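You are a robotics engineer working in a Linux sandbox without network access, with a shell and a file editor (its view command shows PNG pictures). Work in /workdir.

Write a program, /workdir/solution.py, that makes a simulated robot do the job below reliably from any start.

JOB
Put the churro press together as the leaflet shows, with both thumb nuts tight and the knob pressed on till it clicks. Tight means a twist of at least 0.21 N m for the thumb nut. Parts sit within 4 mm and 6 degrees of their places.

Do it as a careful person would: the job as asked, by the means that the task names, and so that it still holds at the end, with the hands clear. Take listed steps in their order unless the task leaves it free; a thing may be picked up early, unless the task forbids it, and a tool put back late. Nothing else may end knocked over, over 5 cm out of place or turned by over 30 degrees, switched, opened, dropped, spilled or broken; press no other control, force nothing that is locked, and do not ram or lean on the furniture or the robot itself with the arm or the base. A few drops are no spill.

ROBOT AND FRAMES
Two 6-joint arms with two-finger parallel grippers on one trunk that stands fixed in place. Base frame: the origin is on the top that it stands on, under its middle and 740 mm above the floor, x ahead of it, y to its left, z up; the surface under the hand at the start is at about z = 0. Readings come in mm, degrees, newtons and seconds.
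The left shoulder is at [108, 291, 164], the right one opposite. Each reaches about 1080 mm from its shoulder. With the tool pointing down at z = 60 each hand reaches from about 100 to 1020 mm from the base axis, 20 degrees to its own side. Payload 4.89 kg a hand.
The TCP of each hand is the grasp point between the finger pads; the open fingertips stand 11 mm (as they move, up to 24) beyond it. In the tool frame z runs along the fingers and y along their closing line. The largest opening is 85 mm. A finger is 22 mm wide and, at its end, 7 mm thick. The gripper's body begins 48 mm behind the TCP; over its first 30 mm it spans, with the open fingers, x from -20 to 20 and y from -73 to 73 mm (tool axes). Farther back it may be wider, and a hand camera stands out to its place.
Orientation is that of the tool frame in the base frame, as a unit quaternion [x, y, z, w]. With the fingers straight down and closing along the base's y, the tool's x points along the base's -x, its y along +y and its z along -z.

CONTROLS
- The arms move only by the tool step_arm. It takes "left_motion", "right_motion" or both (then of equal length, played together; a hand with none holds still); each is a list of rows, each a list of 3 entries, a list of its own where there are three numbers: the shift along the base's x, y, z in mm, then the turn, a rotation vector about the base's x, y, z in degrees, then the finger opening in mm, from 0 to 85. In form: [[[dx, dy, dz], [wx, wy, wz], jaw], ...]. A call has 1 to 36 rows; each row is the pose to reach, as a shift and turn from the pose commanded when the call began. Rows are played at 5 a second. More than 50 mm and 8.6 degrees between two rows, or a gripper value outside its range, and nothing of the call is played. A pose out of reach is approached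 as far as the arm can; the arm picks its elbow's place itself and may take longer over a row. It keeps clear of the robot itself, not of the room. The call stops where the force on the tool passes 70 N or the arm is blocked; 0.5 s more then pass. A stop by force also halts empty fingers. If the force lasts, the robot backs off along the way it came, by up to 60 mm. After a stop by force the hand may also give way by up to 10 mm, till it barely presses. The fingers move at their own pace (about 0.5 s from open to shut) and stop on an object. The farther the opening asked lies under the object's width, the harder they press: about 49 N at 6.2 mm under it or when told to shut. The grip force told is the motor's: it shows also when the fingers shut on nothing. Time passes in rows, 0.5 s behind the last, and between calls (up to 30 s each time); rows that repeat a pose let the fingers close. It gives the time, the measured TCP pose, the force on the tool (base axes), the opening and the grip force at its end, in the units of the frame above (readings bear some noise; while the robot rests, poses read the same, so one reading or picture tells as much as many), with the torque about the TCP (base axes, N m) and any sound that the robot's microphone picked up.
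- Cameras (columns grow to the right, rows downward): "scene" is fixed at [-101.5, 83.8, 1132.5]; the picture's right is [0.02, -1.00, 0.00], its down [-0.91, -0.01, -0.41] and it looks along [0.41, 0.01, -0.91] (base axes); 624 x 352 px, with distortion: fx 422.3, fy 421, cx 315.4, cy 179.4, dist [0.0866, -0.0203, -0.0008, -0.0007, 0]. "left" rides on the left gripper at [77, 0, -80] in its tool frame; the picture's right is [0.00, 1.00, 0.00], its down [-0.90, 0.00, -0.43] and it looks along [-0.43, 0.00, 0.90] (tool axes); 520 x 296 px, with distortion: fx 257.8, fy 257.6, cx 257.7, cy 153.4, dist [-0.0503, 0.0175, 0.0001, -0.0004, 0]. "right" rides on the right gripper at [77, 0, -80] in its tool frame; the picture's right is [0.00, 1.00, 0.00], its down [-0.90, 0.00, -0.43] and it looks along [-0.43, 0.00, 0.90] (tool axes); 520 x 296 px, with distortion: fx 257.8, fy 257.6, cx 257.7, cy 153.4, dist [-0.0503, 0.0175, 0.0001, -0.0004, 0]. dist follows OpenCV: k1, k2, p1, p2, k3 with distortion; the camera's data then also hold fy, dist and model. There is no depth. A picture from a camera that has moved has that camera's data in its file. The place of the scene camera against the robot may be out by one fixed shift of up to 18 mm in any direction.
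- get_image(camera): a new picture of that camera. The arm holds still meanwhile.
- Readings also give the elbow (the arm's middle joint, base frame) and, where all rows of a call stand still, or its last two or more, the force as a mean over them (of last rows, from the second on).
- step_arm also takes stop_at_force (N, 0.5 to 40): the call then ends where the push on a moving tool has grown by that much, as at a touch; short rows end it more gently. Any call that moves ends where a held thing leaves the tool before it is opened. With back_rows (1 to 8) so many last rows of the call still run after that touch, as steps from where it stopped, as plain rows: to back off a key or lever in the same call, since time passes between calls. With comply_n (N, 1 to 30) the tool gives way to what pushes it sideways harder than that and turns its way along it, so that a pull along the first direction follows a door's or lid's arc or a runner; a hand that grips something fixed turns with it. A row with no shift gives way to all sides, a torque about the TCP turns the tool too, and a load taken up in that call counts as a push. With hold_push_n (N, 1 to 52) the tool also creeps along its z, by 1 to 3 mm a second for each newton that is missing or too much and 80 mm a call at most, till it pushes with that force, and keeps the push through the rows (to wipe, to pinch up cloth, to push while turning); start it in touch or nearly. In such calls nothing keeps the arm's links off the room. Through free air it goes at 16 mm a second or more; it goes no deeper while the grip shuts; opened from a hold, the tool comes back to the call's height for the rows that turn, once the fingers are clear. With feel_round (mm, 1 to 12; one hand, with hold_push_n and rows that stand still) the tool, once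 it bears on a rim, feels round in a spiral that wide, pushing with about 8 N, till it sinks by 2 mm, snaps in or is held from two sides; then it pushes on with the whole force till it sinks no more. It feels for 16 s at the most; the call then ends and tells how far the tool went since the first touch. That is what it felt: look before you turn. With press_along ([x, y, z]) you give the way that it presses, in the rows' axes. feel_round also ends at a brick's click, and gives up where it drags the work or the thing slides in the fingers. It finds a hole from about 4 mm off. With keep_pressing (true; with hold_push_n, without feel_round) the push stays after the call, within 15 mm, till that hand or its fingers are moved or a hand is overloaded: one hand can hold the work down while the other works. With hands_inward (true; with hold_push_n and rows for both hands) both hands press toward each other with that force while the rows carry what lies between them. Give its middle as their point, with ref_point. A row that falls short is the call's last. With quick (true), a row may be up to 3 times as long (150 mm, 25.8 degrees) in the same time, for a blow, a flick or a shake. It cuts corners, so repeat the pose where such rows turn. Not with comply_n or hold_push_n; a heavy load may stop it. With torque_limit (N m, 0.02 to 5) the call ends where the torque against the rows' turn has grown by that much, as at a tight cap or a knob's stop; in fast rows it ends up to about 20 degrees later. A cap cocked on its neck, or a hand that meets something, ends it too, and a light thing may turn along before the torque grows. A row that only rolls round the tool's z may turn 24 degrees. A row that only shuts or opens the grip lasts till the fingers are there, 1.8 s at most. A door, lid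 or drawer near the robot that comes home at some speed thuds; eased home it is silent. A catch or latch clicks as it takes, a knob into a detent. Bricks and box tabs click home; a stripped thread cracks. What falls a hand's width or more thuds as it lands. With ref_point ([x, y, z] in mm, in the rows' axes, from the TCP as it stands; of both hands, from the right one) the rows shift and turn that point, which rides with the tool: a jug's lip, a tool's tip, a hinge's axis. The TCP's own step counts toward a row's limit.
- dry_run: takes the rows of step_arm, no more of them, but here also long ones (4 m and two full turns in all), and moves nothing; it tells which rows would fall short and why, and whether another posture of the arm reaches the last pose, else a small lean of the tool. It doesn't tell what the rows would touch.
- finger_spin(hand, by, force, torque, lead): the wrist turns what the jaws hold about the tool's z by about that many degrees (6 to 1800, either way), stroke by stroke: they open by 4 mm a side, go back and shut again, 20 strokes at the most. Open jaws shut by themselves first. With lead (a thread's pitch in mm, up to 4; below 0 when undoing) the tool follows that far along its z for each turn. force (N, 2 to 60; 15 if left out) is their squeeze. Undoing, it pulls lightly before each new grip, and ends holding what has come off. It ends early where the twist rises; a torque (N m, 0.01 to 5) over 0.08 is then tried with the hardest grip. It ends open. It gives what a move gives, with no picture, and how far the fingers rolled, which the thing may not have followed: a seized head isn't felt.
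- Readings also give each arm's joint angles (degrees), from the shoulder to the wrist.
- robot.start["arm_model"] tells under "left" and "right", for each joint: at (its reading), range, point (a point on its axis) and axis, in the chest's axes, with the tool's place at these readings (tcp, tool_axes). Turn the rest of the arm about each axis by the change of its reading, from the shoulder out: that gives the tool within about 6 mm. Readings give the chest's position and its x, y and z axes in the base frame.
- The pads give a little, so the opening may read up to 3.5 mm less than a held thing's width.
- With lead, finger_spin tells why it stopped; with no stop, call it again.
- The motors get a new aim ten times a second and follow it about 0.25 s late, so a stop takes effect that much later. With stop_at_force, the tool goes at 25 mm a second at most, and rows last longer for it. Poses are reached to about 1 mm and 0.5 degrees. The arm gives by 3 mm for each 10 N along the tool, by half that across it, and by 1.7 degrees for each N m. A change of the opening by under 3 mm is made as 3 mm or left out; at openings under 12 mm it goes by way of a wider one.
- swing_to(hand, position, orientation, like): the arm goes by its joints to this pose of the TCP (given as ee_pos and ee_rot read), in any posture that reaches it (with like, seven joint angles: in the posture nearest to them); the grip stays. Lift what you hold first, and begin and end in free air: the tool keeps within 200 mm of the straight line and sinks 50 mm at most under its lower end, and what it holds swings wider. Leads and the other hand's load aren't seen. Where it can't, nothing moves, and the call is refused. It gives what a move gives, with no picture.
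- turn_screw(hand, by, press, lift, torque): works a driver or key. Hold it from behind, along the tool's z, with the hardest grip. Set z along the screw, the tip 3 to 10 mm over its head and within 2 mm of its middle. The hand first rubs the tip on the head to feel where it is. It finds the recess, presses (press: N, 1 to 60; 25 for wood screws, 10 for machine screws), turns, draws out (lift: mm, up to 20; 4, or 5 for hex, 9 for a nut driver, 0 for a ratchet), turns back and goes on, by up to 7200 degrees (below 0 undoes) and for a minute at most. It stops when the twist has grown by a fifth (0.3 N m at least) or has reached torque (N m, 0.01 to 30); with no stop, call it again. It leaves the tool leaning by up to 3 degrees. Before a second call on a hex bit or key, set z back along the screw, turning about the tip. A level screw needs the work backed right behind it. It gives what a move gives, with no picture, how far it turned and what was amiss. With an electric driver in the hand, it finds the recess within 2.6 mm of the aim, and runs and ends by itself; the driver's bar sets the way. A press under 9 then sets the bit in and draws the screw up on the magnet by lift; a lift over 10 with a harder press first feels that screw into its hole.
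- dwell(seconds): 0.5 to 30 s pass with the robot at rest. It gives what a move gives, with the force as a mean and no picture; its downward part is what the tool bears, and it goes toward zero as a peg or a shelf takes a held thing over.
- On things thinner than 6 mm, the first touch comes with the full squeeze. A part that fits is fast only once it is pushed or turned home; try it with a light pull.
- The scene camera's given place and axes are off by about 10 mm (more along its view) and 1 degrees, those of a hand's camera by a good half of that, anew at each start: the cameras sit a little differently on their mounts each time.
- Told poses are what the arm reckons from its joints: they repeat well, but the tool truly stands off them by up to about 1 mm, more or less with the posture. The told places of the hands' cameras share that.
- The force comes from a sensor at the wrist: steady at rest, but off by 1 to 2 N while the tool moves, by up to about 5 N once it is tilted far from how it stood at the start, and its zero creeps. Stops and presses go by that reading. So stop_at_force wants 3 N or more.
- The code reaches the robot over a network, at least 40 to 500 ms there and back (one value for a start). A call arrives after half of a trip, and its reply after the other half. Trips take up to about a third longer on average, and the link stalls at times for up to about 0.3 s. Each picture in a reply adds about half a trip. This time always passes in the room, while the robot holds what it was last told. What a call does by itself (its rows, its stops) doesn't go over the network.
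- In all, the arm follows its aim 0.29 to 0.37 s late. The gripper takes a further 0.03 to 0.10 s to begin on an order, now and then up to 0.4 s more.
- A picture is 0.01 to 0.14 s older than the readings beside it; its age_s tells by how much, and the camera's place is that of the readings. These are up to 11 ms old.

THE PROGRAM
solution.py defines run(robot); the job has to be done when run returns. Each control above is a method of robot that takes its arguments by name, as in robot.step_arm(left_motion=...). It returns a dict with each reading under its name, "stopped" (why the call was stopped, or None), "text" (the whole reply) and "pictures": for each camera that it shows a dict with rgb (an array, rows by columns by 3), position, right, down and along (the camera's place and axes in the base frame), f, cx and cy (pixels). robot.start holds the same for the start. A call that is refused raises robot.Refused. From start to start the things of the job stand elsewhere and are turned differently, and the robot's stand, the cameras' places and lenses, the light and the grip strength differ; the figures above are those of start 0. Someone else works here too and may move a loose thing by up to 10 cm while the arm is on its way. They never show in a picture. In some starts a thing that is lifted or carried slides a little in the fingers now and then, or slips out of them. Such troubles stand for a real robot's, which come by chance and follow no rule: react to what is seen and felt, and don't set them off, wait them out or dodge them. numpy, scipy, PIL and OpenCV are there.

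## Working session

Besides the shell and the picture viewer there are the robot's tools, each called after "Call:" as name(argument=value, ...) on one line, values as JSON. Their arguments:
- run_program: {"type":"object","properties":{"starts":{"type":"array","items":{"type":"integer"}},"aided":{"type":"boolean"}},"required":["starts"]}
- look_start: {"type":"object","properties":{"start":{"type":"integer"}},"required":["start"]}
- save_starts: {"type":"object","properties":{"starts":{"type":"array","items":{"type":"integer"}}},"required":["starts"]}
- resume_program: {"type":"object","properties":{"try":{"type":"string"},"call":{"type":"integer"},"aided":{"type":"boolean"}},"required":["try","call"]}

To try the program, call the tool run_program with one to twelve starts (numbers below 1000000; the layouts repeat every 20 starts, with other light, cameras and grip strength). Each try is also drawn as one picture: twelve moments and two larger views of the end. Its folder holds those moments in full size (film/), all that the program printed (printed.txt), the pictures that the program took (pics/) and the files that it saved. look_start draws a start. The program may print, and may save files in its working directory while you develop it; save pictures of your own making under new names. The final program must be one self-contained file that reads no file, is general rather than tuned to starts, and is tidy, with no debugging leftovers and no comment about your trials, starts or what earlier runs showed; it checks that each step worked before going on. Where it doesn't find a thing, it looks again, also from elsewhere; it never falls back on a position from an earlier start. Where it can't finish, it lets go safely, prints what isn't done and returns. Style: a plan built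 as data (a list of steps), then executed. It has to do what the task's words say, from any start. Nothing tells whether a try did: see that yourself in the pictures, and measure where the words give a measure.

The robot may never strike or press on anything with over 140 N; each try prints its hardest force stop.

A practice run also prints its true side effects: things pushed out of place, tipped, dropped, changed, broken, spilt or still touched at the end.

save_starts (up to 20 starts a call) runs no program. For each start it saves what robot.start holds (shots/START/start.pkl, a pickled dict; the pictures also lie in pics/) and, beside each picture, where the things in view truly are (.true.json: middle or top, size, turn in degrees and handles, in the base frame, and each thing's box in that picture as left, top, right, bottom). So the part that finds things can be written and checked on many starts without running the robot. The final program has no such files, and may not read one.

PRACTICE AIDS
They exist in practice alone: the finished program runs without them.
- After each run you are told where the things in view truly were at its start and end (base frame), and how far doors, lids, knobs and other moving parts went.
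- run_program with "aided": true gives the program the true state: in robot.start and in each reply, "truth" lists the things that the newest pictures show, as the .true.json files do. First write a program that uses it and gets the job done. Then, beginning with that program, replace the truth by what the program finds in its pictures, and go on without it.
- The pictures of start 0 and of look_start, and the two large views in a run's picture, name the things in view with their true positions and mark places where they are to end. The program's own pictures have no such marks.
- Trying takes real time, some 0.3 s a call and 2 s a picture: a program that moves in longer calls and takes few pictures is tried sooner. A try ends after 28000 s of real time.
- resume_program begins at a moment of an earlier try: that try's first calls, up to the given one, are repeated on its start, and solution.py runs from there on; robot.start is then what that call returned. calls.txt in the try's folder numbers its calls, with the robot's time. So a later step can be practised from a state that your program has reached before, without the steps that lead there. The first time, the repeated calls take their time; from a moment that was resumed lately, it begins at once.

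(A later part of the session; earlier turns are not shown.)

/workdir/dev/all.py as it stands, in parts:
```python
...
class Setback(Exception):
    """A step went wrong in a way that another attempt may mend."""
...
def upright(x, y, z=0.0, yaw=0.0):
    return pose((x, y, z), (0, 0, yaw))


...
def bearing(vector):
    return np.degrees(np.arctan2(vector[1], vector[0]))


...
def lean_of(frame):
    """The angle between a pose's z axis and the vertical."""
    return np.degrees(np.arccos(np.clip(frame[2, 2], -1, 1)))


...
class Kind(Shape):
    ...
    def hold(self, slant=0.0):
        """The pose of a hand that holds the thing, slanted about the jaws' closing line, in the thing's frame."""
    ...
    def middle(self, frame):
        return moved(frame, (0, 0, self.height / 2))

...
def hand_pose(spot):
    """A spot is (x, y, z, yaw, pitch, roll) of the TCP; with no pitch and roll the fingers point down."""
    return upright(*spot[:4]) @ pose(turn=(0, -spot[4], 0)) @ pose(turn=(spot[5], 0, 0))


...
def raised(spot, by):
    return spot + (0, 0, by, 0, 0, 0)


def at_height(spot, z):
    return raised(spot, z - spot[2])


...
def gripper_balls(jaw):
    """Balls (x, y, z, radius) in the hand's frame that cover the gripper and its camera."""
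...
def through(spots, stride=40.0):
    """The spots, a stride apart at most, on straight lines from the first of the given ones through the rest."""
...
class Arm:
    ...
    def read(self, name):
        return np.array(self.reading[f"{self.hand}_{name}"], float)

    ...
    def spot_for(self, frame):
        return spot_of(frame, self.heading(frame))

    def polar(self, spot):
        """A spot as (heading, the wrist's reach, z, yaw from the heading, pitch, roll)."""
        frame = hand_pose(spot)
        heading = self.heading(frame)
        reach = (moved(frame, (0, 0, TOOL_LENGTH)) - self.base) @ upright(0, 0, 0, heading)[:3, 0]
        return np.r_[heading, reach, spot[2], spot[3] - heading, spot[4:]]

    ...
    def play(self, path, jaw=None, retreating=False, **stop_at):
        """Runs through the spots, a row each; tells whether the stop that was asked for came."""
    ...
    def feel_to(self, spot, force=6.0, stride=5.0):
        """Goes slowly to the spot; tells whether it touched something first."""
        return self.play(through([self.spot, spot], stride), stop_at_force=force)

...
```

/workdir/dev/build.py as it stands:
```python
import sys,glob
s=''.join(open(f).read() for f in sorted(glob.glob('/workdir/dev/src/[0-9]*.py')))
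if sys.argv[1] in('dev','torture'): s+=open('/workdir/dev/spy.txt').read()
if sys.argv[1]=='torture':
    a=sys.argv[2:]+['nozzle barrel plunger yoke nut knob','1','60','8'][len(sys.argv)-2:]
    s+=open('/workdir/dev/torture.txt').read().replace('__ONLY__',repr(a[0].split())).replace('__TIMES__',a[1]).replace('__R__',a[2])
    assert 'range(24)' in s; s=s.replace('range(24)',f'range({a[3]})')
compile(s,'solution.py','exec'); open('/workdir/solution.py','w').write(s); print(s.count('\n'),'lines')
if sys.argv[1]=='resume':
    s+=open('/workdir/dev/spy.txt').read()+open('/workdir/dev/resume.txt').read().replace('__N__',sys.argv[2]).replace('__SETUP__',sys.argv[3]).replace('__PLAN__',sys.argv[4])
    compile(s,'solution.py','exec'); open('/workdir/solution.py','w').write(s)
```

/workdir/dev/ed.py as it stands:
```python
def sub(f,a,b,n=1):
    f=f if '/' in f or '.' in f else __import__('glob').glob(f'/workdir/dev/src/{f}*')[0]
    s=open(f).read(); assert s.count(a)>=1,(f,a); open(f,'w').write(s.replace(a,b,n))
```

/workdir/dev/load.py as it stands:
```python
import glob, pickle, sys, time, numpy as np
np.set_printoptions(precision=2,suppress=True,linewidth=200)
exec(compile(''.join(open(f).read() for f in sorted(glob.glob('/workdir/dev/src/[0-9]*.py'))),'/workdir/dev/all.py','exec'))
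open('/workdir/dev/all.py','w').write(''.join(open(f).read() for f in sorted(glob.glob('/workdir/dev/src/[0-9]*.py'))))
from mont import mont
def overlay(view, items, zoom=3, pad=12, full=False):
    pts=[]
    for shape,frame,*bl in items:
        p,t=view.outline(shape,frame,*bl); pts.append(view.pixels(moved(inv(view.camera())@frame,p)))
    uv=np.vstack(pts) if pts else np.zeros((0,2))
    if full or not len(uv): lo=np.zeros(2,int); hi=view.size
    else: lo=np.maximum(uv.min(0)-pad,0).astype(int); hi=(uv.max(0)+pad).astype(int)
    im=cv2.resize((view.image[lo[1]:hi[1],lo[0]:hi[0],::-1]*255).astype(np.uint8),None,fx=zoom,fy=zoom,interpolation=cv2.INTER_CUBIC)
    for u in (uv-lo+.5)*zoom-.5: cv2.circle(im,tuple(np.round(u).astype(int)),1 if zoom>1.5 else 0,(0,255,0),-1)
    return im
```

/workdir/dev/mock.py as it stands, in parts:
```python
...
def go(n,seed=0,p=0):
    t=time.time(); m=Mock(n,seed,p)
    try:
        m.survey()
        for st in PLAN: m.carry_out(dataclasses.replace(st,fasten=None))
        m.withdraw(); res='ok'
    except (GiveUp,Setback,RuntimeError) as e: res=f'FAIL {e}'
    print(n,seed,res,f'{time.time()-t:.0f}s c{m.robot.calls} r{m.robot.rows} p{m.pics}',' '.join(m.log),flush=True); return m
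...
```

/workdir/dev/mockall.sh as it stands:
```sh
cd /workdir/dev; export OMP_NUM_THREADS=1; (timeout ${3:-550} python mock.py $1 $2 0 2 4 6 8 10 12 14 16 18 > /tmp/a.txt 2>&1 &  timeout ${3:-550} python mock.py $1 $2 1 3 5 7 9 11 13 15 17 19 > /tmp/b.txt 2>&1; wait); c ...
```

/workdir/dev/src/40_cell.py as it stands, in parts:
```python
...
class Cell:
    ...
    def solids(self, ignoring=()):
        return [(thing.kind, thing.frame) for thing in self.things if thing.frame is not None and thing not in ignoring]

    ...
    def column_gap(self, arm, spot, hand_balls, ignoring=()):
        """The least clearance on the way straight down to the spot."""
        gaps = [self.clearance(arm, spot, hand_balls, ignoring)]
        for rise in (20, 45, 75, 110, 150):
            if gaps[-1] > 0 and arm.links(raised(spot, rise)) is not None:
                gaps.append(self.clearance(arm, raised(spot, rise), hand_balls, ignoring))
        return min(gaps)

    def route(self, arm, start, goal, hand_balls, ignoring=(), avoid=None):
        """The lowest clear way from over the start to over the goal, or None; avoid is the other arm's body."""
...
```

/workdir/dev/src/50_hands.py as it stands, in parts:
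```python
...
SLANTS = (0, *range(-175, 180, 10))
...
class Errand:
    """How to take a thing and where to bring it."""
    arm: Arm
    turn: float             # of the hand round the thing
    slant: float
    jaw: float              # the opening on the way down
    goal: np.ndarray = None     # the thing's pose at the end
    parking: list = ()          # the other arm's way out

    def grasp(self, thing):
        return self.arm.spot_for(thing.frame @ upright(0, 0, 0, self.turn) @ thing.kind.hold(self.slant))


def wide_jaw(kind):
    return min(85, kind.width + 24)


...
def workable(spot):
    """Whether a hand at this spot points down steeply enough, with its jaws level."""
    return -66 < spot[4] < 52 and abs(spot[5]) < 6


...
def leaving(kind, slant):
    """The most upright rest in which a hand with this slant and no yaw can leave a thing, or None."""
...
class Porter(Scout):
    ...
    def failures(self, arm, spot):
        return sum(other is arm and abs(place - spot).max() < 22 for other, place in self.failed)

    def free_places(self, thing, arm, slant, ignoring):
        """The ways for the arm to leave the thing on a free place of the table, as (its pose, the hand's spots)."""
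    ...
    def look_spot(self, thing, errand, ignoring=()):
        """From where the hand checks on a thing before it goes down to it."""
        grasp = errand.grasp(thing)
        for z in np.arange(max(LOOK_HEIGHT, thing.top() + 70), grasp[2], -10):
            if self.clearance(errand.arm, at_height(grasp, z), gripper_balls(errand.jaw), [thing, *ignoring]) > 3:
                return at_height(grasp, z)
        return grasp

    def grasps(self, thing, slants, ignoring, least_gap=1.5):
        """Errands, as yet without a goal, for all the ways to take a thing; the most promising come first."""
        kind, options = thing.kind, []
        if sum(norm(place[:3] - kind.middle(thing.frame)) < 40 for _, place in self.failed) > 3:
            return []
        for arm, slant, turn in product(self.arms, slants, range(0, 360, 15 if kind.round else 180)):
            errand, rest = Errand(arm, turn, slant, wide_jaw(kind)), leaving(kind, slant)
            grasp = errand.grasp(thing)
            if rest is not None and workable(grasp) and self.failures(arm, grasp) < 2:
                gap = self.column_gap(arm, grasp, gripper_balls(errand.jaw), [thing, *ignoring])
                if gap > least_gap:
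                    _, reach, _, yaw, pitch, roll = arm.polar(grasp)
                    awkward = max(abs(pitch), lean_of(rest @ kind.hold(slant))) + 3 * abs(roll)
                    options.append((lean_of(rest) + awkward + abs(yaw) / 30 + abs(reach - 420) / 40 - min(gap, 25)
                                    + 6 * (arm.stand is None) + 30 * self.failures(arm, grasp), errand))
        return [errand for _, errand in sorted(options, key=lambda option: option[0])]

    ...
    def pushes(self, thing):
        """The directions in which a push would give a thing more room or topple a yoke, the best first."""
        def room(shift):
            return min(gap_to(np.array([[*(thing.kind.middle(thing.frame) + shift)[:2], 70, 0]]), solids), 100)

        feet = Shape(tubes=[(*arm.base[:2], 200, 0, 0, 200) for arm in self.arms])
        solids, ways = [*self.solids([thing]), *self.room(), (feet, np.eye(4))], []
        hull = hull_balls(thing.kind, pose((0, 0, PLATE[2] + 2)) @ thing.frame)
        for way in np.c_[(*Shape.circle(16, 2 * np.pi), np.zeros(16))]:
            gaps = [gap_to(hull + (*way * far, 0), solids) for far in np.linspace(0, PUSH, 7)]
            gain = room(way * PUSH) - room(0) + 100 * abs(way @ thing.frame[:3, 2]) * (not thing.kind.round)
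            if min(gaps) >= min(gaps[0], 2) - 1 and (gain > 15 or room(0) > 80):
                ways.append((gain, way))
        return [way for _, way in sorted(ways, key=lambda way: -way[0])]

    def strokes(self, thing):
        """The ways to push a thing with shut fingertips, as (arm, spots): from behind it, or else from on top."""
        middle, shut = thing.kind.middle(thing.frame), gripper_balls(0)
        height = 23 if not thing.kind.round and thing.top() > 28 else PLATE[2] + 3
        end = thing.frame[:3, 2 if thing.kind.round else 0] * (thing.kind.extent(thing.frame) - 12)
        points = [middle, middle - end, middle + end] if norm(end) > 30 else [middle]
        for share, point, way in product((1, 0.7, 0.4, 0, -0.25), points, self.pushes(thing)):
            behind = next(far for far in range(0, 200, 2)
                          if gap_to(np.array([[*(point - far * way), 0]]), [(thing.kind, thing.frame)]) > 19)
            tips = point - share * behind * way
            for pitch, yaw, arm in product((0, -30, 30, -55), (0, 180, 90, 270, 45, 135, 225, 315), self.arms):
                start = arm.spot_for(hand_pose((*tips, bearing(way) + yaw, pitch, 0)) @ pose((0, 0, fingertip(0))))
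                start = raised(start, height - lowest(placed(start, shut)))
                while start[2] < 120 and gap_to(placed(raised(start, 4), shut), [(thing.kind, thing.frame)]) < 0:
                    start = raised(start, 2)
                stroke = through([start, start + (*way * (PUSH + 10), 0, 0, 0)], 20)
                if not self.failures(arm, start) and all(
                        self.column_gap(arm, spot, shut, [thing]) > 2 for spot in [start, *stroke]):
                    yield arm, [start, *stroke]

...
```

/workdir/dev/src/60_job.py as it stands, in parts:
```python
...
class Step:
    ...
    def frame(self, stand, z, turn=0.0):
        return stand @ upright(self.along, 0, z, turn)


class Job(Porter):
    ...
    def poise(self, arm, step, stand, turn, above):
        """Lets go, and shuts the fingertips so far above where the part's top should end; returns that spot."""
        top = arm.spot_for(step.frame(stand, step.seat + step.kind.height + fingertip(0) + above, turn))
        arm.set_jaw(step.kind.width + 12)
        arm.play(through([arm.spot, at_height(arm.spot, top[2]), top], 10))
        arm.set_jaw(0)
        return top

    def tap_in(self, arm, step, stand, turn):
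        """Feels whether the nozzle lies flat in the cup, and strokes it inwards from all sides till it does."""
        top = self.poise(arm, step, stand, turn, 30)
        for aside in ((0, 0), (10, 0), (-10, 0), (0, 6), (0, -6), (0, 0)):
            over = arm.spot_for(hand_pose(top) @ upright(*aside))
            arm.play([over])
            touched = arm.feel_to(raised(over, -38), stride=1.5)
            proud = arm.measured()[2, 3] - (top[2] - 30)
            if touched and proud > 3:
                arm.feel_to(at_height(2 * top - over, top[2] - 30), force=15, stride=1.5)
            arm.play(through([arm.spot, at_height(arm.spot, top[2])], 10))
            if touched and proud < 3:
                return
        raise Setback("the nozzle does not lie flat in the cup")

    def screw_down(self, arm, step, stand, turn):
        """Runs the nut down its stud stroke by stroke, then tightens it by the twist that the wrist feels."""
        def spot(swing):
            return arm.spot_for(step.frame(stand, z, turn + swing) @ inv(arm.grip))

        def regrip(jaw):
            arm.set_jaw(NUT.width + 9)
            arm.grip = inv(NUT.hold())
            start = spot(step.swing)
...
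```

```bash
cd /workdir/runs; awk '/INSPECT/{f=1} f' 033_start40/log.txt | grep "INSPECT\|stop_at_force': \(6\|15\)\|Setback" | cut -c1-150 | head -40
```

```text
INSPECT nozzle [261.2  52.5  70.1] y90.1 l0.0 fixed False err [ 1.2 -5.5  3.6] tilt 34 yaw -180.0 
  #128 578.6 l n10 {'stop_at_force': 6.0} [245.5, 16.8, 191.8] F [0.3, -0.4, 0.7] T [0.04, 0.03, 0.03] w 85.2 0.1  
  #131 584.9 l n10 {'stop_at_force': 6.0} [272.4, 16.7, 191.5] F [0.2, 0.4, 1.0] T [-0.08, 0.03, 0.03] w 85.2 0.1  
  #134 592.7 l n10 {'stop_at_force': 6.0} [223.7, 42.4, 191.4] F [0.5, -0.5, 1.3] T [0.07, 0.07, 0.03] w 85.2 0.0  
INSPECT nozzle [261.   52.2  70.1] y90.1 l0.0 fixed False err [ 1.  -5.8  3.6] tilt 34 yaw -180.0 
  #138 604.8 l n25 {'stop_at_force': 6.0} [260.5, 50.1, 129.1] F [0.1, 0.1, 1.3] T [0.01, 0.01, 0.03] w 62.5 0.1  
  #143 614.3 l n26 {'stop_at_force': 6.0} [261.4, 49.6, 118.0] F [-0.1, -0.8, 1.4] T [0.06, -0.04, 0.04] w 0.0 25.5 stopped in row 15 (left hand): the
  #144 616.3 l n9 {'stop_at_force': 15} [261.4, 49.7, 118.3] F [0.5, -0.4, 1.7] T [0.04, 0.05, 0.03] w 0.0 25.5 stopped in row 6 (left hand): the forc
  #147 623.6 l n26 {'stop_at_force': 6.0} [265.9, 41.3, 110.4] F [-0.5, -0.5, 1.3] T [0.02, -0.02, 0.03] w 0.0 25.7 stopped in row 19 (left hand): the
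  #148 625.8 l n14 {'stop_at_force': 15} [264.4, 43.4, 111.1] F [-0.9, -2.0, 0.3] T [0.07, 0.01, 0.03] w 0.0 21.6 stopped in row 7 (left hand): the fo
  #151 631.4 l n26 {'stop_at_force': 6.0} [256.0, 58.2, 123.5] F [0.0, -0.9, 1.6] T [0.03, -0.04, 0.02] w 0.0 25.7 stopped in row 10 (left hand): the 
  #152 634.4 l n19 {'stop_at_force': 15} [260.4, 50.8, 119.1] F [0.1, 0.1, 1.0] T [-0.01, -0.01, 0.02] w 0.0 25.8 stopped in row 11 (left hand): the f
  #155 640.6 l n26 {'stop_at_force': 6.0} [265.7, 52.4, 120.0] F [-0.1, -1.0, 1.4] T [0.07, -0.05, 0.02] w 0.0 25.6 stopped in row 14 (left hand): the
  #156 642.8 l n13 {'stop_at_force': 15} [263.9, 51.1, 118.6] F [-0.6, -1.7, 2.0] T [0.04, -0.07, 0.02] w 0.0 25.7 stopped in row 7 (left hand): the f
  #159 649.3 l n26 {'stop_at_force': 6.0} [256.3, 46.8, 115.8] F [0.4, -0.6, 1.1] T [0.02, 0.03, 0.02] w 0.0 25.8 stopped in row 15 (left hand): the f
  #160 651.2 l n11 {'stop_at_force': 15} [256.7, 47.5, 116.7] F [-0.4, -0.1, 3.9] T [0.03, 0.01, 0.02] w 0.0 25.9 stopped in row 5 (left hand): the fo
  #163 657.5 l n26 {'stop_at_force': 6.0} [260.4, 49.6, 118.3] F [0.0, -0.2, 0.8] T [0.02, -0.02, 0.02] w 0.0 25.7 stopped in row 14 (left hand): the 
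  #164 659.6 l n10 {'stop_at_force': 15} [260.5, 49.7, 118.2] F [0.6, -0.5, 1.3] T [0.07, 0.05, 0.03] w 0.0 25.5 stopped in row 6 (left hand): the for
Setback: the nozzle does not lie flat in the cup
  #168 672.1 l n5 {'stop_at_force': 6.0} [291.1, 66.2, 191.1] F [-0.7, -0.2, 0.8] T [0.04, -0.09, 0.05] w 0.0 25.7  
  #171 678.6 l n5 {'stop_at_force': 6.0} [233.2, 75.2, 190.7] F [0.0, -0.2, 1.1] T [0.09, 0.0, 0.01] w 0.0 25.4  
  #174 683.7 l n5 {'stop_at_force': 6.0} [223.5, 42.7, 190.8] F [0.3, -0.1, 1.1] T [0.02, 0.05, 0.01] w 0.0 25.8  
INSPECT nozzle [258.9  51.1  66.4] y90.1 l0.0 fixed False err [-1.1 -6.9 -0.1] tilt 35 yaw -180.0 
  #178 696.2 l n25 {'stop_at_force': 6.0} [261.2, 50.1, 129.1] F [0.0, 0.2, 0.8] T [-0.02, -0.02, 0.02] w 62.5 0.0  
  #183 705.6 l n26 {'stop_at_force': 6.0} [261.5, 49.6, 118.0] F [0.5, -0.7, 1.5] T [0.03, 0.02, 0.03] w 0.0 25.7 stopped in row 15 (left hand): the f
  #184 707.7 l n9 {'stop_at_force': 15} [261.2, 49.7, 118.6] F [0.3, -0.4, 0.9] T [0.05, 0.03, 0.01] w 0.0 25.9 stopped in row 6 (left hand): the forc
  #187 714.9 l n26 {'stop_at_force': 6.0} [266.2, 41.5, 110.6] F [0.0, -0.3, 0.9] T [-0.02, 0.03, 0.03] w 0.0 25.8 stopped in row 19 (left hand): the 
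  #188 717.1 l n14 {'stop_at_force': 15} [264.4, 43.1, 110.8] F [-0.3, -2.2, 4.1] T [-0.19, 0.08, 0.04] w 0.0 25.6 stopped in row 7 (left hand): the f
  #191 722.6 l n26 {'stop_at_force': 6.0} [255.9, 59.3, 125.5] F [-0.3, 0.1, 1.2] T [-0.03, -0.05, 0.03] w 0.0 25.1 stopped in row 9 (left hand): the 
  #192 726.4 l n20 {'stop_at_force': 15} [262.3, 48.3, 117.6] F [0.4, -0.1, 1.0] T [0.02, 0.05, 0.02] w 0.0 24.9 stopped in row 14 (left hand): the fo
  #195 732.5 l n26 {'stop_at_force': 6.0} [266.1, 53.1, 120.1] F [0.2, 0.0, 1.5] T [-0.07, 0.0, 0.02] w 0.0 25.8 stopped in row 14 (left hand): the fo
  #196 734.9 l n14 {'stop_at_force': 15} [262.9, 50.8, 118.4] F [-2.0, -0.7, 5.5] T [0.01, 0.09, 0.03] w 0.0 25.9 stopped in row 8 (left hand): the fo
  #199 741.3 l n26 {'stop_at_force': 6.0} [256.9, 47.2, 116.3] F [0.2, -0.6, 1.6] T [-0.06, -0.04, 0.03] w 0.0 26.0 stopped in row 15 (left hand): the
  #200 743.3 l n12 {'stop_at_force': 15} [257.9, 47.9, 117.0] F [0.1, -0.1, 0.9] T [0.03, -0.01, 0.01] w 0.0 25.6 stopped in row 6 (left hand): the fo
  #203 749.6 l n26 {'stop_at_force': 6.0} [259.4, 50.4, 118.4] F [0.0, -1.4, 1.7] T [0.02, 0.0, 0.03] w 0.0 25.7 stopped in row 14 (left hand): the fo
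  #204 751.8 l n10 {'stop_at_force': 15} [259.8, 50.2, 117.9] F [0.9, -1.5, 2.4] T [-0.05, -0.02, 0.01] w 0.0 25.8 stopped in row 7 (left hand): the f
Setback: the nozzle does not lie flat in the cup
  #208 764.3 l n5 {'stop_at_force': 6.0} [290.3, 67.1, 191.0] F [-0.4, 0.5, 0.4] T [-0.06, -0.05, 0.06] w 0.0 25.8  
  #211 771.0 l n5 {'stop_at_force': 6.0} [233.1, 74.3, 191.4] F [0.4, 0.2, 1.3] T [0.02, 0.05, 0.0] w 0.0 26.0  
  #214 776.2 l n5 {'stop_at_force': 6.0} [224.1, 42.7, 191.2] F [0.4, -0.1, 1.3] T [0.05, 0.08, 0.02] w 0.0 25.8  
```

```bash
cd /workdir/runs; awk '/INSPECT/{n++} n>=5' 033_start40/log.txt | grep "INSPECT\|stop_at_force': \(6\|15\)\|Setback" | cut -c1-110 | head -12
```

```text
INSPECT nozzle [258.9  51.   66.4] y90.1 l0.0 fixed False err [-1.1 -7.  -0.1] tilt 36 yaw -179.0 
  #258 880.6 l n25 {'stop_at_force': 6.0} [261.1, 50.1, 129.5] F [0.3, 0.1, 1.0] T [0.0, 0.05, 0.03] w 62.5 0.
  #263 890.0 l n26 {'stop_at_force': 6.0} [261.6, 49.6, 118.3] F [0.0, -0.3, 0.9] T [0.05, -0.02, 0.03] w 0.0 
  #264 892.2 l n10 {'stop_at_force': 15} [261.3, 49.2, 117.4] F [0.4, -0.8, 2.0] T [-0.01, 0.03, 0.03] w 0.0 2
  #267 899.6 l n26 {'stop_at_force': 6.0} [266.0, 41.4, 110.6] F [-0.2, -0.3, 1.3] T [-0.03, 0.02, 0.04] w 0.0
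  #268 901.9 l n14 {'stop_at_force': 15} [264.6, 43.4, 110.9] F [-0.2, -1.4, 0.5] T [0.01, 0.01, 0.03] w 0.0 2
  #271 910.3 l n26 {'stop_at_force': 6.0} [255.7, 58.9, 103.4] F [0.4, 0.0, 1.6] T [0.01, 0.05, 0.04] w 0.0 25
INSPECT nozzle [261.   51.   57.2] y90.1 l0.0 fixed True err [0.  1.  0.7] tilt 0 yaw 178.0 
```

```bash
cd /workdir/dev; cat > ed1.py <<'EOF'
s=open('src/60_job.py').read()
a=s.index("    def tap_in("); b=s.index("    def screw_down(")
s=s[:a]+'''    def tap_in(self, arm, step, stand, turn):
        """Feels whether the nozzle lies flat in the cup, and strokes it down to each side till it does."""
        top = self.poise(arm, step, stand, turn, 30)
        for aside in ((12, 0), (-12, 0), (0, 8), (0, -8), (0, 0)):
            touched = arm.feel_to(raised(top, -38), stride=1.5)
            flat = touched and arm.spot[2] < top[2] - 27
            if touched and not flat:
                arm.feel_to(arm.spot_for(hand_pose(arm.spot) @ upright(*aside, -8)), force=25, stride=1.5)
            arm.play(through([arm.spot, at_height(arm.spot, top[2]), top], 10))
            if flat:
                return
        raise Setback("the nozzle does not lie flat in the cup")

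'''+s[b:]
open('src/60_job.py','w').write(s)
EOF
python ed1.py; python build.py resume 0 "job.parts[0].last_seen = np.array([260., 50, 200])" "del PLAN[1:]"
```

```text
1816 lines
```

Call:
resume_program(try="032_start40", call=98, aided=true)

```text
start 40: the program ran to its end; ended at 647 s after 154 calls; force stops 0; side effects: none; picture: runs/034_start40/film.png
truly, at the start (base frame, mm): star nozzle middle [288.0, 293.0, 12.0], turned 153.0 degrees; press barrel middle [308.0, -115.0, 50.0], turned 32.0 degrees; plunger middle [304.0, 215.0, 83.0], turned -88.0 degrees; yoke bar middle [15.0, -195.0, 6.0], turned -138.0 degrees; thumb nut middle [251.0, -255.0, 8.0], turned 95.0 degrees; thumb nut middle [377.0, 12.0, 8.0], turned -134.0 degrees; plunger knob middle [104.0, -47.0, 17.0], turned 132.0 degrees; leaflet middle [546.0, 27.0, 133.0], turned -92.0 degrees
truly, at the end (base frame, mm): star nozzle middle [260.0, 51.0, 68.0], turned -179.0 degrees; press barrel middle [308.0, -115.0, 50.0], turned 32.0 degrees; plunger middle [304.0, 215.0, 83.0], turned -88.0 degrees; yoke bar middle [15.0, -195.0, 6.0], turned -138.0 degrees; thumb nut middle [251.0, -255.0, 8.0], turned 95.0 degrees; thumb nut middle [377.0, 12.0, 8.0], turned -134.0 degrees; plunger knob middle [104.0, -47.0, 17.0], turned 132.0 degrees; wooden ring middle [180.0, 220.0, 10.0], turned -90.0 degrees
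 done 1
```

```bash
cd /workdir/runs; awk '/INSPECT/{n++} n>=2' 034_start40/log.txt | grep "INSPECT\|stop_at_force': \(6\|25\)\|Setback" | cut -c1-110 | head -14
```

```text
INSPECT nozzle [260.8  52.   69.9] y90.2 l0.0 fixed False err [ 0.8 -6.   3.4] tilt 34 yaw -180.0 
  #138 605.5 l n25 {'stop_at_force': 6.0} [260.4, 50.1, 129.2] F [0.0, -0.3, 1.0] T [0.06, -0.01, 0.03] w 62.5
  #142 613.9 l n26 {'stop_at_force': 6.0} [261.0, 49.6, 118.0] F [0.2, -0.8, 1.4] T [0.08, -0.01, 0.03] w 0.0 
  #143 616.9 l n10 {'stop_at_force': 25} [267.3, 40.1, 110.8] F [-1.6, -1.9, 3.8] T [0.07, 0.03, 0.04] w 0.0 2
  #145 622.7 l n26 {'stop_at_force': 6.0} [260.7, 49.7, 118.5] F [-0.5, -0.5, 2.9] T [0.05, -0.02, 0.03] w 0.0
  #146 625.8 l n10 {'stop_at_force': 25} [258.4, 55.2, 118.9] F [0.1, -0.3, 0.9] T [0.04, 0.01, 0.01] w 0.0 25
  #148 633.1 l n26 {'stop_at_force': 6.0} [261.0, 49.1, 103.3] F [-0.2, -0.3, 1.5] T [0.05, -0.03, 0.02] w 0.0
INSPECT nozzle [260.3  51.8  57. ] y90.0 l0.0 fixed True err [0.3 0.8 0.5] tilt 0 yaw -179.0 
```

```bash
cd /workdir/dev; cat > s7.py <<'EOF'
from mock import *
n,seed=int(sys.argv[1]),int(sys.argv[2])
m=go(n,seed,0.4)
thing=next(p for p in m.parts if not p.fixed)
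print(thing.kind.name,thing.kind.middle(thing.frame),'axis',bearing(thing.frame[:,2]),'stand',m.stand.frame[:3,3],'leaflet',m.leaflet.frame[:3,3])
for t in m.loose:
    if t.frame is not None: print(' ',t.kind.name,t.kind.middle(t.frame).round(),t.fixed)
G=m.grasps(thing,SLANTS,()); print('grasps',[(e.arm.hand,e.turn,e.slant) for e in G][:10],len(G))
print('ignoring all',[(e.arm.hand,e.turn,e.slant) for e in m.grasps(thing,SLANTS,m.loose)][:5])
print('pushes',[round(bearing(w)) for w in m.pushes(thing)]); print('strokes',[(a.hand,s[0].round()) for a,s in islice(m.strokes(thing),3)])
for e in G[:4]:
    a=e.arm; print(a.hand,a.spot.round(),'approach',bool(m.route(a,a.spot,m.look_spot(thing,e),gripper_balls(e.jaw))),'places',len(list(islice(m.free_places(thing,a,e.slant,[thing]),3))))
EOF
export OMP_NUM_THREADS=1; (python s7.py 9 3 > /tmp/a.txt & python s7.py 1 3 > /tmp/b.txt; wait); cat /tmp/a.txt /tmp/b.txt | cut -c1-300
```

```text
Setback: the nozzle slipped out of the fingers
9 3 FAIL neither hand can get at the nozzle 3s c42 r482 p25 views10 call5 zzle:l DROP[-29. -98.]l45y-1 seek3+3
Setback: the barrel slipped out of the fingers
1 3 FAIL neither hand can get at the barrel 17s c78 r824 p38 views10 calr5 zzle:r nger:l/-25P ->[122. 112.]l0 call5 rrel:l DROP[116.  85.]l90y-85 seek2+3Traceback (most recent call last):
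  File "/workdir/dev/s7.py", line 5, in <module>
    print(thing.kind.name,thing.kind.middle(thing.frame),'axis',bearing(thing.frame[:,2]),'stand',m.stand.frame[:3,3],'leaflet',m.leaflet.frame[:3,3])
                          ~~~~~~~~~~~~~~~~~^^^^^^^^^^^^^
  File "/workdir/dev/all.py", line 205, in middle
    return moved(frame, (0, 0, self.height / 2))
  File "/workdir/dev/all.py", line 45, in moved
    return np.asarray(points, float) @ frame[:3, :3].T + frame[:3, 3]
                                       ~~~~~^^^^^^^^
TypeError: 'NoneType' object is not subscriptable
Traceback (most recent call last):
  File "/workdir/dev/s7.py", line 5, in <module>
    print(thing.kind.name,thing.kind.middle(thing.frame),'axis',bearing(thing.frame[:,2]),'stand',m.stand.frame[:3,3],'leaflet',m.leaflet.frame[:3,3])
                          ~~~~~~~~~~~~~~~~~^^^^^^^^^^^^^
  File "/workdir/dev/all.py", line 205, in middle
    return moved(frame, (0, 0, self.height / 2))
  File "/workdir/dev/all.py", line 45, in moved
    return np.asarray(points, float) @ frame[:3, :3].T + frame[:3, 3]
                                       ~~~~~^^^^^^^^
TypeError: 'NoneType' object is not subscriptable
```

```bash
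cd /workdir/dev; sed -i 's/^thing=next(p for p in m.parts if not p.fixed)/thing=next(p for p in m.parts if not p.fixed); thing.frame=m.true[thing]/' s7.py; export OMP_NUM_THREADS=1; (python s7.py 9 3 > /tmp/a.txt & python s7.py 1 3 > /tmp/b.txt; wait); cat /tmp/a.txt /tmp/b.txt | grep -v "FAIL\|Setback" | cut -c1-300
```

```text
nozzle [406.83  70.52  15.  ] axis 88.48925810859967 stand [308.56 100.05   0.27] leaflet [589.  44.   0.]
  wooden ring [230. 270.  10.] False
  nozzle [407.  71.  15.] False
  barrel [183.  75.  50.] False
  plunger [185. 190.  82.] False
  yoke [416. -86.   6.] False
  thumb nut [ 307. -221.    8.] False
  thumb nut [322. -30.   8.] False
  knob [235. -42.  17.] False
grasps [] 0
ignoring all []
pushes []
strokes []
barrel [277.09 267.73  25.4 ] axis 5.049396515016444 stand [361.69 151.29   0.21] leaflet [659. 141.   0.]
  wooden ring [280. 320.  10.] False
  nozzle [362. 151.  68.] True
  barrel [277. 268.  25.] False
  plunger [122. 112.  82.] False
  yoke [484. 130.   6.] False
  thumb nut [252. 197.   8.] False
  thumb nut [ 412. -120.    8.] False
  knob [ 210. -195.   17.] False
grasps [] 0
ignoring all [('left', 0, 85), ('right', 0, 85), ('right', 180, -85), ('right', 0, 105), ('right', 180, -105)]
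pushes []
strokes []
```

```bash
cd /workdir/dev; cat > ed1.py <<'EOF'
from ed import sub
sub('50', '''        """The directions in which a push would give a thing more room or topple a yoke, the best first."""''',
'''        """The directions in which a thing can be pushed, as (gain, direction); more room or a toppled yoke gain."""''')
sub('50', '''        solids, ways = [*self.solids([thing]), *self.room(), (feet, np.eye(4))], []
''', '''        solids = [*self.solids([thing]), *self.room(), (feet, np.eye(4))]
''')
sub('50', ''' and (gain > 15 or room(0) > 80):
                ways.append((gain, way))
        return [way for _, way in sorted(ways, key=lambda way: -way[0])]
''', ''' and gain > -20:
                yield gain, way
''')
sub('50', '''        for share, point, way in product((1, 0.7, 0.4, 0, -0.25), points, self.pushes(thing)):
''', '''        options = product(self.pushes(thing), (1, 0.7, 0.4, 0, -0.25), points)
        for (_, way), share, point in sorted(options, key=lambda option: -option[0][0] - 30 * option[1]):
''')
sub('50', '''            errand, rest = Errand(arm, turn, slant, wide_jaw(kind)), leaving(kind, slant)
            grasp = errand.grasp(thing)
            if rest is not None and workable(grasp) and self.failures(arm, grasp) < 2:
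                gap = self.column_gap(arm, grasp, gripper_balls(errand.jaw), [thing, *ignoring])
                if gap > least_gap:
                    _, reach, _, yaw, pitch, roll = arm.polar(grasp)
                    awkward = max(abs(pitch), lean_of(rest @ kind.hold(slant))) + 3 * abs(roll)
                    options.append((lean_of(rest) + awkward + abs(yaw) / 30 + abs(reach - 420) / 40 - min(gap, 25)
                                    + 6 * (arm.stand is None) + 30 * self.failures(arm, grasp), errand))
''', '''            errand, rest = Errand(arm, turn, slant), leaving(kind, slant)
            grasp = errand.grasp(thing)
            if rest is None or not workable(grasp) or self.failures(arm, grasp) > 1:
                continue
            for errand.jaw, cost in ((wide_jaw(kind), 0), (kind.width + 12, 15)):
                gap = self.column_gap(arm, grasp, gripper_balls(errand.jaw), [thing, *ignoring])
                if gap > least_gap:
                    _, reach, _, yaw, pitch, roll = arm.polar(grasp)
                    cost += lean_of(rest) + max(abs(pitch), lean_of(rest @ kind.hold(slant))) + 3 * abs(roll)
                    cost += abs(yaw) / 30 + abs(reach - 420) / 40 - min(gap, 25)
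                    options.append((cost + 6 * (arm.stand is None) + 30 * self.failures(arm, grasp), errand))
                    break
''')
sub('50', "    jaw: float              # the opening on the way down\n", "    jaw: float = 85         # the opening on the way down\n")
sub('s7.py', "[round(bearing(w)) for w in", "[(round(g),round(bearing(w))) for g,w in")
EOF
python ed1.py; awk 'length>120' src/*.py; python build.py torture "barrel plunger yoke nut knob" 1 60 14; nohup sh -c 'bash mockall.sh 0 0; for s in 3 4 5; do bash mockall.sh $s 0.4 3000 900; done' > /tmp/mock1.txt 2>&1 &
```

```text
1974 lines
```

Call:
run_program(starts=[46,47,48,49,50,51], aided=true)

```text
start 46: the program ran to its end; ended at 1820 s after 568 calls; force stops 0; side effects: churro barrel on the floor; picture: runs/035_start46/film.png
truly, at the start (base frame, mm): star nozzle middle [87.0, 204.0, 12.0], turned -145.0 degrees; press barrel middle [215.0, 48.0, 50.0], turned 3.0 degrees; plunger middle [226.0, 412.0, 83.0], turned 6.0 degrees; yoke bar middle [352.0, -308.0, 6.0], turned -31.0 degrees; thumb nut middle [438.0, 87.0, 8.0], turned -154.0 degrees; thumb nut middle [213.0, -89.0, 8.0], turned 90.0 degrees; plunger knob middle [269.0, -148.0, 17.0], turned -6.0 degrees; leaflet middle [590.0, 87.0, 133.0], turned -90.0 degrees
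truly, at the end (base frame, mm): plunger middle [351.0, 300.0, 83.0], turned 28.0 degrees; yoke bar middle [352.0, -308.0, 6.0], turned -31.0 degrees; thumb nut middle [438.0, 87.0, 8.0], turned -154.0 degrees; thumb nut middle [213.0, -89.0, 8.0], turned 90.0 degrees; plunger knob middle [269.0, -148.0, 17.0], turned -6.0 degrees
Setback: the nozzle slipped out of the fingers
Setback: the nozzle can't be taken from this side
Setback: DROP barrel off 55 z 282 -> [([237.0, 371.0, -700.0], 73)]
Setback: the left arm fell short
Stopping: the barrel is nowhere to be seen. Not done: barrel onto the nozzle; plunger into the barrel; yoke over the rod and the studs; first thumb nut tight; second thumb nut tight; knob pressed onto the rod
 done 1

start 47: the program ran to its end; ended at 358 s after 141 calls; force stops 1, the hardest at 82 N; side effects: none; picture: runs/035_start47/film.png
truly, at the start (base frame, mm): press barrel middle [148.0, 154.0, 50.0], turned -107.0 degrees; plunger middle [251.0, 350.0, 83.0], turned 148.0 degrees; yoke bar middle [315.0, -125.0, 6.0], turned 34.0 degrees; thumb nut middle [398.0, 6.0, 8.0], turned 69.0 degrees; thumb nut middle [534.0, -64.0, 8.0], turned -7.0 degrees; plunger knob middle [218.0, -30.0, 17.0], turned -27.0 degrees; leaflet middle [610.0, 195.0, 133.0], turned -87.0 degrees; wooden ring middle [230.0, 270.0, 10.0], turned -90.0 degrees
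truly, at the end (base frame, mm): star nozzle middle [310.0, 100.0, 68.0], turned 37.0 degrees; press barrel middle [203.0, 114.0, 30.0], turned -77.0 degrees; plunger middle [351.0, 301.0, 83.0], turned 146.0 degrees; yoke bar middle [315.0, -125.0, 6.0], turned 34.0 degrees; thumb nut middle [398.0, 6.0, 8.0], turned 69.0 degrees; thumb nut middle [534.0, -64.0, 8.0], turned -7.0 degrees; plunger knob middle [218.0, -30.0, 17.0], turned -27.0 degrees; wooden ring middle [230.0, 270.0, 10.0], turned -90.0 degrees; leaflet middle [610.0, 195.0, 133.0], turned -87.0 degrees
Setback: DROP barrel off 16 z 282 -> [([14.0, 107.0, 30.0], 95)]
Setback: the left hand caught on something as it rose
Setback: the left hand caught on something as it rose
Setback: the left hand caught on something as it rose
Setback: the left hand caught on something as it rose
Setback: the left hand caught on something as it rose
Setback: the left hand caught on something as it rose
Setback: the left hand caught on something as it rose
Setback: the left hand caught on something as it rose
Setback: the left hand caught on something as it rose
Setback: the left hand caught on something as it rose
Setback: the left hand caught on something as it rose
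Setback: the left hand caught on something as it rose
Stopping: too many attempts failed. Not done: barrel onto the nozzle; plunger into the barrel; yoke over the rod and the studs; first thumb nut tight; second thumb nut tight; knob pressed onto the rod
 done 1

start 48: the program ran to its end; ended at 4610 s after 1676 calls; force stops 0; side effects: churro barrel was dropped, not set down; churro nut was dropped, not set down; churro yoke was dropped, not set down; churro nut was dropped, not set down; picture: runs/035_start48/film.png
truly, at the start (base frame, mm): star nozzle middle [328.0, 264.0, 12.0], turned -127.0 degrees; press barrel middle [104.0, 47.0, 50.0], turned 149.0 degrees; plunger middle [408.0, 168.0, 83.0], turned 90.0 degrees; yoke bar middle [208.0, -193.0, 6.0], turned -89.0 degrees; thumb nut middle [337.0, -240.0, 8.0], turned 82.0 degrees; thumb nut middle [95.0, -97.0, 8.0], turned -113.0 degrees; plunger knob middle [288.0, -127.0, 17.0], turned 57.0 degrees; leaflet middle [550.0, 123.0, 133.0], turned -90.0 degrees
truly, at the end (base frame, mm): press barrel middle [260.0, 50.0, 129.0], turned -92.0 degrees; plunger middle [260.0, 50.0, 162.0], turned 56.0 degrees; yoke bar middle [260.0, 51.0, 185.0], turned 90.0 degrees; thumb nut middle [260.0, -2.0, 199.0], turned -130.0 degrees; thumb nut middle [260.0, 102.0, 199.0], turned 35.0 degrees; plunger knob middle [260.0, 50.0, 247.0], turned -47.0 degrees; wooden ring middle [180.0, 220.0, 10.0], turned -90.0 degrees
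Setback: DROP barrel off 28 z 282 -> [([73.0, 86.0, 30.0], 96)]
Setback: the barrel slipped out of the fingers
Setback: the right arm fell short
Setback: the barrel slipped out of the fingers
Setback: the barrel slipped out of the fingers
Setback: DROP plunger off 1 z 327 -> [([-0.0, 2.0, 162.0], 0)]
Setback: DROP yoke off 26 z 291 -> [([-110.0, -46.0, 6.0], 180)]
Setback: the hand touched something on its way down to the yoke
Setback: the hand touched something on its way down to the yoke
Setback: the thumb nut slipped out of the fingers
Setback: the thumb nut slipped out of the fingers
Setback: DROP thumb nut off 14 z 273 -> [([-135.0, -32.0, 8.0], 0)]
Setback: DROP thumb nut off 56 z 293 -> [([-52.0, 2.0, 199.0], 0)]
Setback: the fingers missed the thumb nut
Setback: the thumb nut slipped out of the fingers
Setback: the hand touched something on its way down to the thumb nut
Setback: the hand touched something on its way down to the thumb nut
Setback: the hand touched something on its way down to the thumb nut
Setback: the hand touched something on its way down to the thumb nut
Setback: the thumb nut slipped out of the fingers
Setback: the left arm has no clear way
Setback: DROP knob off 32 z 302 -> [([33.0, -165.0, 16.0], 65)]
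Setback: the knob has tipped in the fingers
Setback: the knob is not where it was
Setback: the knob does not go in
 done 7

start 49: the program ran to its end; ended at 451 s after 148 calls; force stops 0; side effects: none; picture: runs/035_start49/film.png
truly, at the start (base frame, mm): star nozzle middle [429.0, 129.0, 12.0], turned -154.0 degrees; press barrel middle [183.0, 75.0, 50.0], turned 63.0 degrees; plunger middle [185.0, 190.0, 83.0], turned -93.0 degrees; yoke bar middle [416.0, -86.0, 6.0], turned -97.0 degrees; thumb nut middle [307.0, -221.0, 8.0], turned 129.0 degrees; thumb nut middle [322.0, -30.0, 8.0], turned -14.0 degrees; plunger knob middle [235.0, -42.0, 17.0], turned 171.0 degrees; leaflet middle [589.0, 44.0, 133.0], turned -87.0 degrees
truly, at the end (base frame, mm): star nozzle middle [311.0, 100.0, 68.0], turned 119.0 degrees; press barrel middle [32.0, -141.0, 26.0], turned 71.0 degrees; plunger middle [185.0, 190.0, 83.0], turned -93.0 degrees; yoke bar middle [416.0, -86.0, 6.0], turned -97.0 degrees; thumb nut middle [307.0, -221.0, 8.0], turned 129.0 degrees; thumb nut middle [322.0, -30.0, 8.0], turned -14.0 degrees; plunger knob middle [235.0, -42.0, 17.0], turned 171.0 degrees
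Setback: DROP barrel off 51 z 282 -> [([192.0, 209.0, 25.0], 90)]
Setback: the right arm has no clear way
Setback: the right arm has no clear way
Setback: the right arm has no clear way
Setback: the right arm has no clear way
Setback: the right arm has no clear way
Setback: the right arm has no clear way
Setback: the right arm has no clear way
Setback: the right arm has no clear way
Setback: the right arm has no clear way
Setback: the right arm has no clear way
Setback: the right arm has no clear way
Setback: the right arm has no clear way
Setback: the right arm has no clear way
Stopping: too many attempts failed. Not done: barrel onto the nozzle; plunger into the barrel; yoke over the rod and the studs; first thumb nut tight; second thumb nut tight; knob pressed onto the rod
 done 1

start 50: the program ran to its end; ended at 3851 s after 1299 calls; force stops 0; side effects: churro yoke was dropped, not set down; churro nut was dropped, not set down; churro nut was dropped, not set down; churro plunger was dropped, not set down; churro barrel was dropped, not set down; picture: runs/035_start50/film.png
truly, at the start (base frame, mm): star nozzle middle [216.0, -234.0, 12.0], turned 79.0 degrees; press barrel middle [202.0, 187.0, 50.0], turned 177.0 degrees; plunger middle [275.0, 316.0, 83.0], turned 176.0 degrees; yoke bar middle [375.0, -264.0, 6.0], turned -21.0 degrees; thumb nut middle [150.0, -130.0, 8.0], turned -97.0 degrees; thumb nut middle [416.0, -156.0, 8.0], turned -140.0 degrees; plunger knob middle [359.0, -427.0, 17.0], turned -115.0 degrees; leaflet middle [668.0, 43.0, 133.0], turned -91.0 degrees
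truly, at the end (base frame, mm): press barrel middle [360.0, -50.0, 129.0], turned 142.0 degrees; plunger middle [360.0, -51.0, 162.0], turned 38.0 degrees; yoke bar middle [360.0, -50.0, 185.0], turned -90.0 degrees; thumb nut middle [360.0, 2.0, 199.0], turned -113.0 degrees; thumb nut middle [360.0, -102.0, 199.0], turned -14.0 degrees; plunger knob middle [361.0, -75.0, 208.0], turned 28.0 degrees
Setback: the barrel is not where it was
Setback: DROP barrel off 19 z 282 -> [([-6.0, 144.0, 26.0], 90)]
Setback: DROP plunger off 62 z 360 -> [([384.0, -17.0, 14.0], 96)]
Setback: DROP yoke off 33 z 291 -> [([-266.0, -267.0, 16.0], 90)]
Setback: DROP thumb nut off 45 z 273 -> [([-81.0, 210.0, 8.0], 0)]
Setback: DROP thumb nut off 55 z 273 -> []
Setback: the thumb nut is not where it was
Setback: DROP knob off 15 z 302 -> [([-25.0, -1.0, 208.0], 0)]
Setback: the left arm fell short
Setback: neither hand can get at the knob
Setback: neither hand can get at the knob
Setback: neither hand can get at the knob
Setback: the left arm fell short
Stopping: the knob is nowhere to be seen. Not done: knob pressed onto the rod
 done 6

start 51: the program ran to its end; ended at 917 s after 319 calls; force stops 0; side effects: none; picture: runs/035_start51/film.png
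truly, at the start (base frame, mm): star nozzle middle [360.0, 419.0, 12.0], turned -106.0 degrees; press barrel middle [117.0, 83.0, 50.0], turned -60.0 degrees; plunger middle [267.0, 305.0, 83.0], turned 49.0 degrees; yoke bar middle [411.0, 141.0, 6.0], turned 93.0 degrees; thumb nut middle [353.0, -28.0, 8.0], turned -138.0 degrees; plunger knob middle [102.0, -7.0, 17.0], turned -78.0 degrees; leaflet middle [567.0, 191.0, 133.0], turned -93.0 degrees
truly, at the end (base frame, mm): star nozzle middle [260.0, 149.0, 68.0], turned 171.0 degrees; press barrel middle [261.0, 151.0, 129.0], turned -177.0 degrees; plunger middle [395.0, 151.0, 17.0], turned -30.0 degrees; yoke bar middle [411.0, 141.0, 6.0], turned 93.0 degrees; thumb nut middle [210.0, -126.0, 8.0], turned -158.0 degrees; thumb nut middle [353.0, -28.0, 8.0], turned -138.0 degrees; plunger knob middle [102.0, -7.0, 17.0], turned -78.0 degrees
Setback: DROP barrel off 1 z 230 -> [([-28.0, 198.0, 26.0], 90)]
Setback: DROP plunger off 1 z 360 -> [([2.0, -135.0, 17.0], 94)]
Stopping: the plunger is nowhere to be seen. Not done: plunger into the barrel; yoke over the rod and the studs; first thumb nut tight; second thumb nut tight; knob pressed onto the rod
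 done 2
```

```bash
cd /workdir/runs; awk '/DROP barrel/{f=1} f' 035_start47/log.txt | grep -v " pic \|   rec " | cut -c1-190 | sed -n '10,36p'; grep -B6 -A3 "DROP barrel" 035_start47/log.txt | cut -c1-170
```

```text
  #112 265.3 r n13  [390.3, 35.3, 300.4] F [-0.5, 0.0, 0.3] T [0.0, -0.07, 0.01] w 41.2 0.2  
  #114 289.3 r n11  [382.0, 88.0, 168.5] F [-0.2, 0.1, 0.1] T [-0.01, -0.01, 0.02] w 41.2 0.0  
   idn barrel 1 views [373.3  56.2  25.4] y179.9 l90.0 merit 0.37 n77
FIND_LYING barrel 3 views [373.3  53.7  27.3] y179.0 l74.1 err [122.2 -58.8  11. ] tilt 95 yaw -77.0 [21s]
PLAN barrel none 
PLAN barrel none 
PLAN barrel none 
PLAN barrel none 
PLAN barrel none 
PLAN barrel none 
  #116 296.3 l n2  [367.5, 929.5, 360.3] F [0.0, -1.3, 0.0] T [0.21, 0.01, 0.01] w 0.0 40.4  
  #117 301.4 r n16  [186.8, -116.3, 500.0] F [0.0, 0.0, 0.0] T [0.0, -0.01, 0.0] w 41.2 0.1  
  #118 309.5 l n36  [333.0, 167.8, 265.0] F [-0.5, 0.9, 0.8] T [-0.09, -0.12, 0.12] w 0.0 40.4  
  #119 312.6 l n11  [385.4, 79.3, 265.3] F [0.1, 0.6, -0.5] T [-0.02, 0.07, 0.03] w 0.0 40.4  
  #120 319.5 l n30 {'stop_at_force': 6.0} [385.3, 79.6, 114.7] F [0.2, -0.4, 0.4] T [0.0, 0.05, 0.01] w 0.0 40.6  
LOSE barrel [309.9  18.3  41. ]
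  #121 326.9 l n33 {'stop_at_force': 4} [385.5, 79.6, 50.7] F [-0.2, 0.0, 0.5] T [-0.07, -0.01, -0.03] w 0.0 40.3  
  #122 331.0 l n16 {'stop_at_force': 10} [354.4, 5.9, 50.4] F [0.4, 0.0, 0.0] T [0.0, 0.06, 0.03] w 0.0 39.4  
  #123 332.1 l n1  [358.9, 15.0, 55.8] F [0.1, -0.1, -0.6] T [0.06, 0.05, -0.02] w 0.0 40.7  
SHOVE barrel True [3s]
  #124 333.7 l n36 {'stop_at_force': 12} [358.9, 14.7, 63.5] F [0.0, -0.7, -3.1] T [-0.04, 0.0, -0.01] w 0.0 40.5 stopped in row 4 (left hand): the force on the tool changed by as much 
Setback: the left hand caught on something as it rose
  #125 335.0 l n34 {'stop_at_force': 12} [358.9, 14.6, 63.6] F [0.4, -1.1, -3.1] T [-0.02, 0.0, 0.0] w 0.0 39.8 stopped in row 3 (left hand): the force on the tool changed by as much 
Setback: the left hand caught on something as it rose
  #126 336.4 l n34 {'stop_at_force': 12} [358.9, 14.6, 63.7] F [0.9, -0.5, -2.2] T [-0.04, 0.08, 0.12] w 0.0 39.7 stopped in row 3 (left hand): the force on the tool changed by as much 
Setback: the left hand caught on something as it rose
  #127 337.7 l n34 {'stop_at_force': 12} [359.0, 14.6, 63.6] F [0.4, -0.8, -2.3] T [-0.01, 0.04, 0.0] w 0.0 40.1 stopped in row 3 (left hand): the force on the tool changed by as much 
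  #96 228.8 r n10 {'stop_at_force': 15} [147.2, 153.2, 132.5] F [-0.3, 0.0, -1.3] T [0.01, -0.04, -0.01] w 50.7 54.2  
  #97 pic 29 right
CHECK_GRIP [ -0.3   0.2 -88.3] y0.0 l0.3 nominal -87.2 lean 0 err [-0.8 -0.8 -0.8] tilt 0 yaw -107.0 
INSERT barrel onto the nozzle -35
  #98 234.6 r n19  [309.3, 99.5, 282.6] F [-0.4, -0.3, 0.0] T [0.04, -0.08, 0.0] w 56.0 0.0  {'heard': 'thud, thud'}
  #99 237.2 r n8  [309.8, 99.8, 282.7] F [-0.1, -0.3, -0.1] T [0.05, -0.03, 0.01] w 41.2 0.1  
Setback: DROP barrel off 16 z 282 -> [([14.0, 107.0, 30.0], 95)]
Setback: dropped
LOSE barrel [309.8  99.8 244.4]
  #102 242.2 r n17  [279.8, 151.4, 321.7] F [0.2, -0.1, -0.2] T [0.01, 0.02, 0.0] w 41.2 0.1  
```

```bash
cat /tmp/mock1.txt | grep -v "^ *[0-9]* *[0-9]* [0-9] ok" | sed 's/views10.*\(DROP[^D]*\)$/\1/' | cut -c1-260; grep -c " ok " /tmp/mock1.txt; pgrep -f mock.py | wc -l
```

```text
 1 19 3 FAIL neither hand can get at the nozzle 30s c42 r445 p25 DROP[-12. -36.]l180y40 seek3+3
 1 5 4 FAIL neither hand can get at the barrel 166s c75 r721 p34 DROP[203. 303.]l90y-55 seek3+3
23 Setback: the left arm has no clear way
 1 0 5 FAIL too many attempts failed 122s c168 r1517 p90 DROP[-78. 110.]l180y69 seek3+3 knob:l/-135 ->[ 227. -164.]l80 ->[ 146. -125.]l80 ->[ 146. -125.]l80 ->[ 146. -125.]l80 ->[ 146. -125.]l80 ->[ 146. -125.]l80 ->[ 146. -125.]l80 ->[ 146. -125.]l80 ->[ 146.
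 1 7 5 FAIL neither hand can get at the nozzle 195s c35 r372 p20 DROP[235. 217.]l45y-86 seek1+0
 1 15 5 FAIL neither hand can get at the barrel 187s c135 r1739 p31 DROP[-177.  403.]l90y41 seek3+2 shove[-37.  15.]=[-156.  455.] seek1+1 shove[-28.  28.]=[-116.  495.] seek0+0 shove[-28.  28.]=[-76. 534.] seek0+0 shove[-15.  37.]=[-25. 556.] seek0+0 shove[ 1
75
0
```

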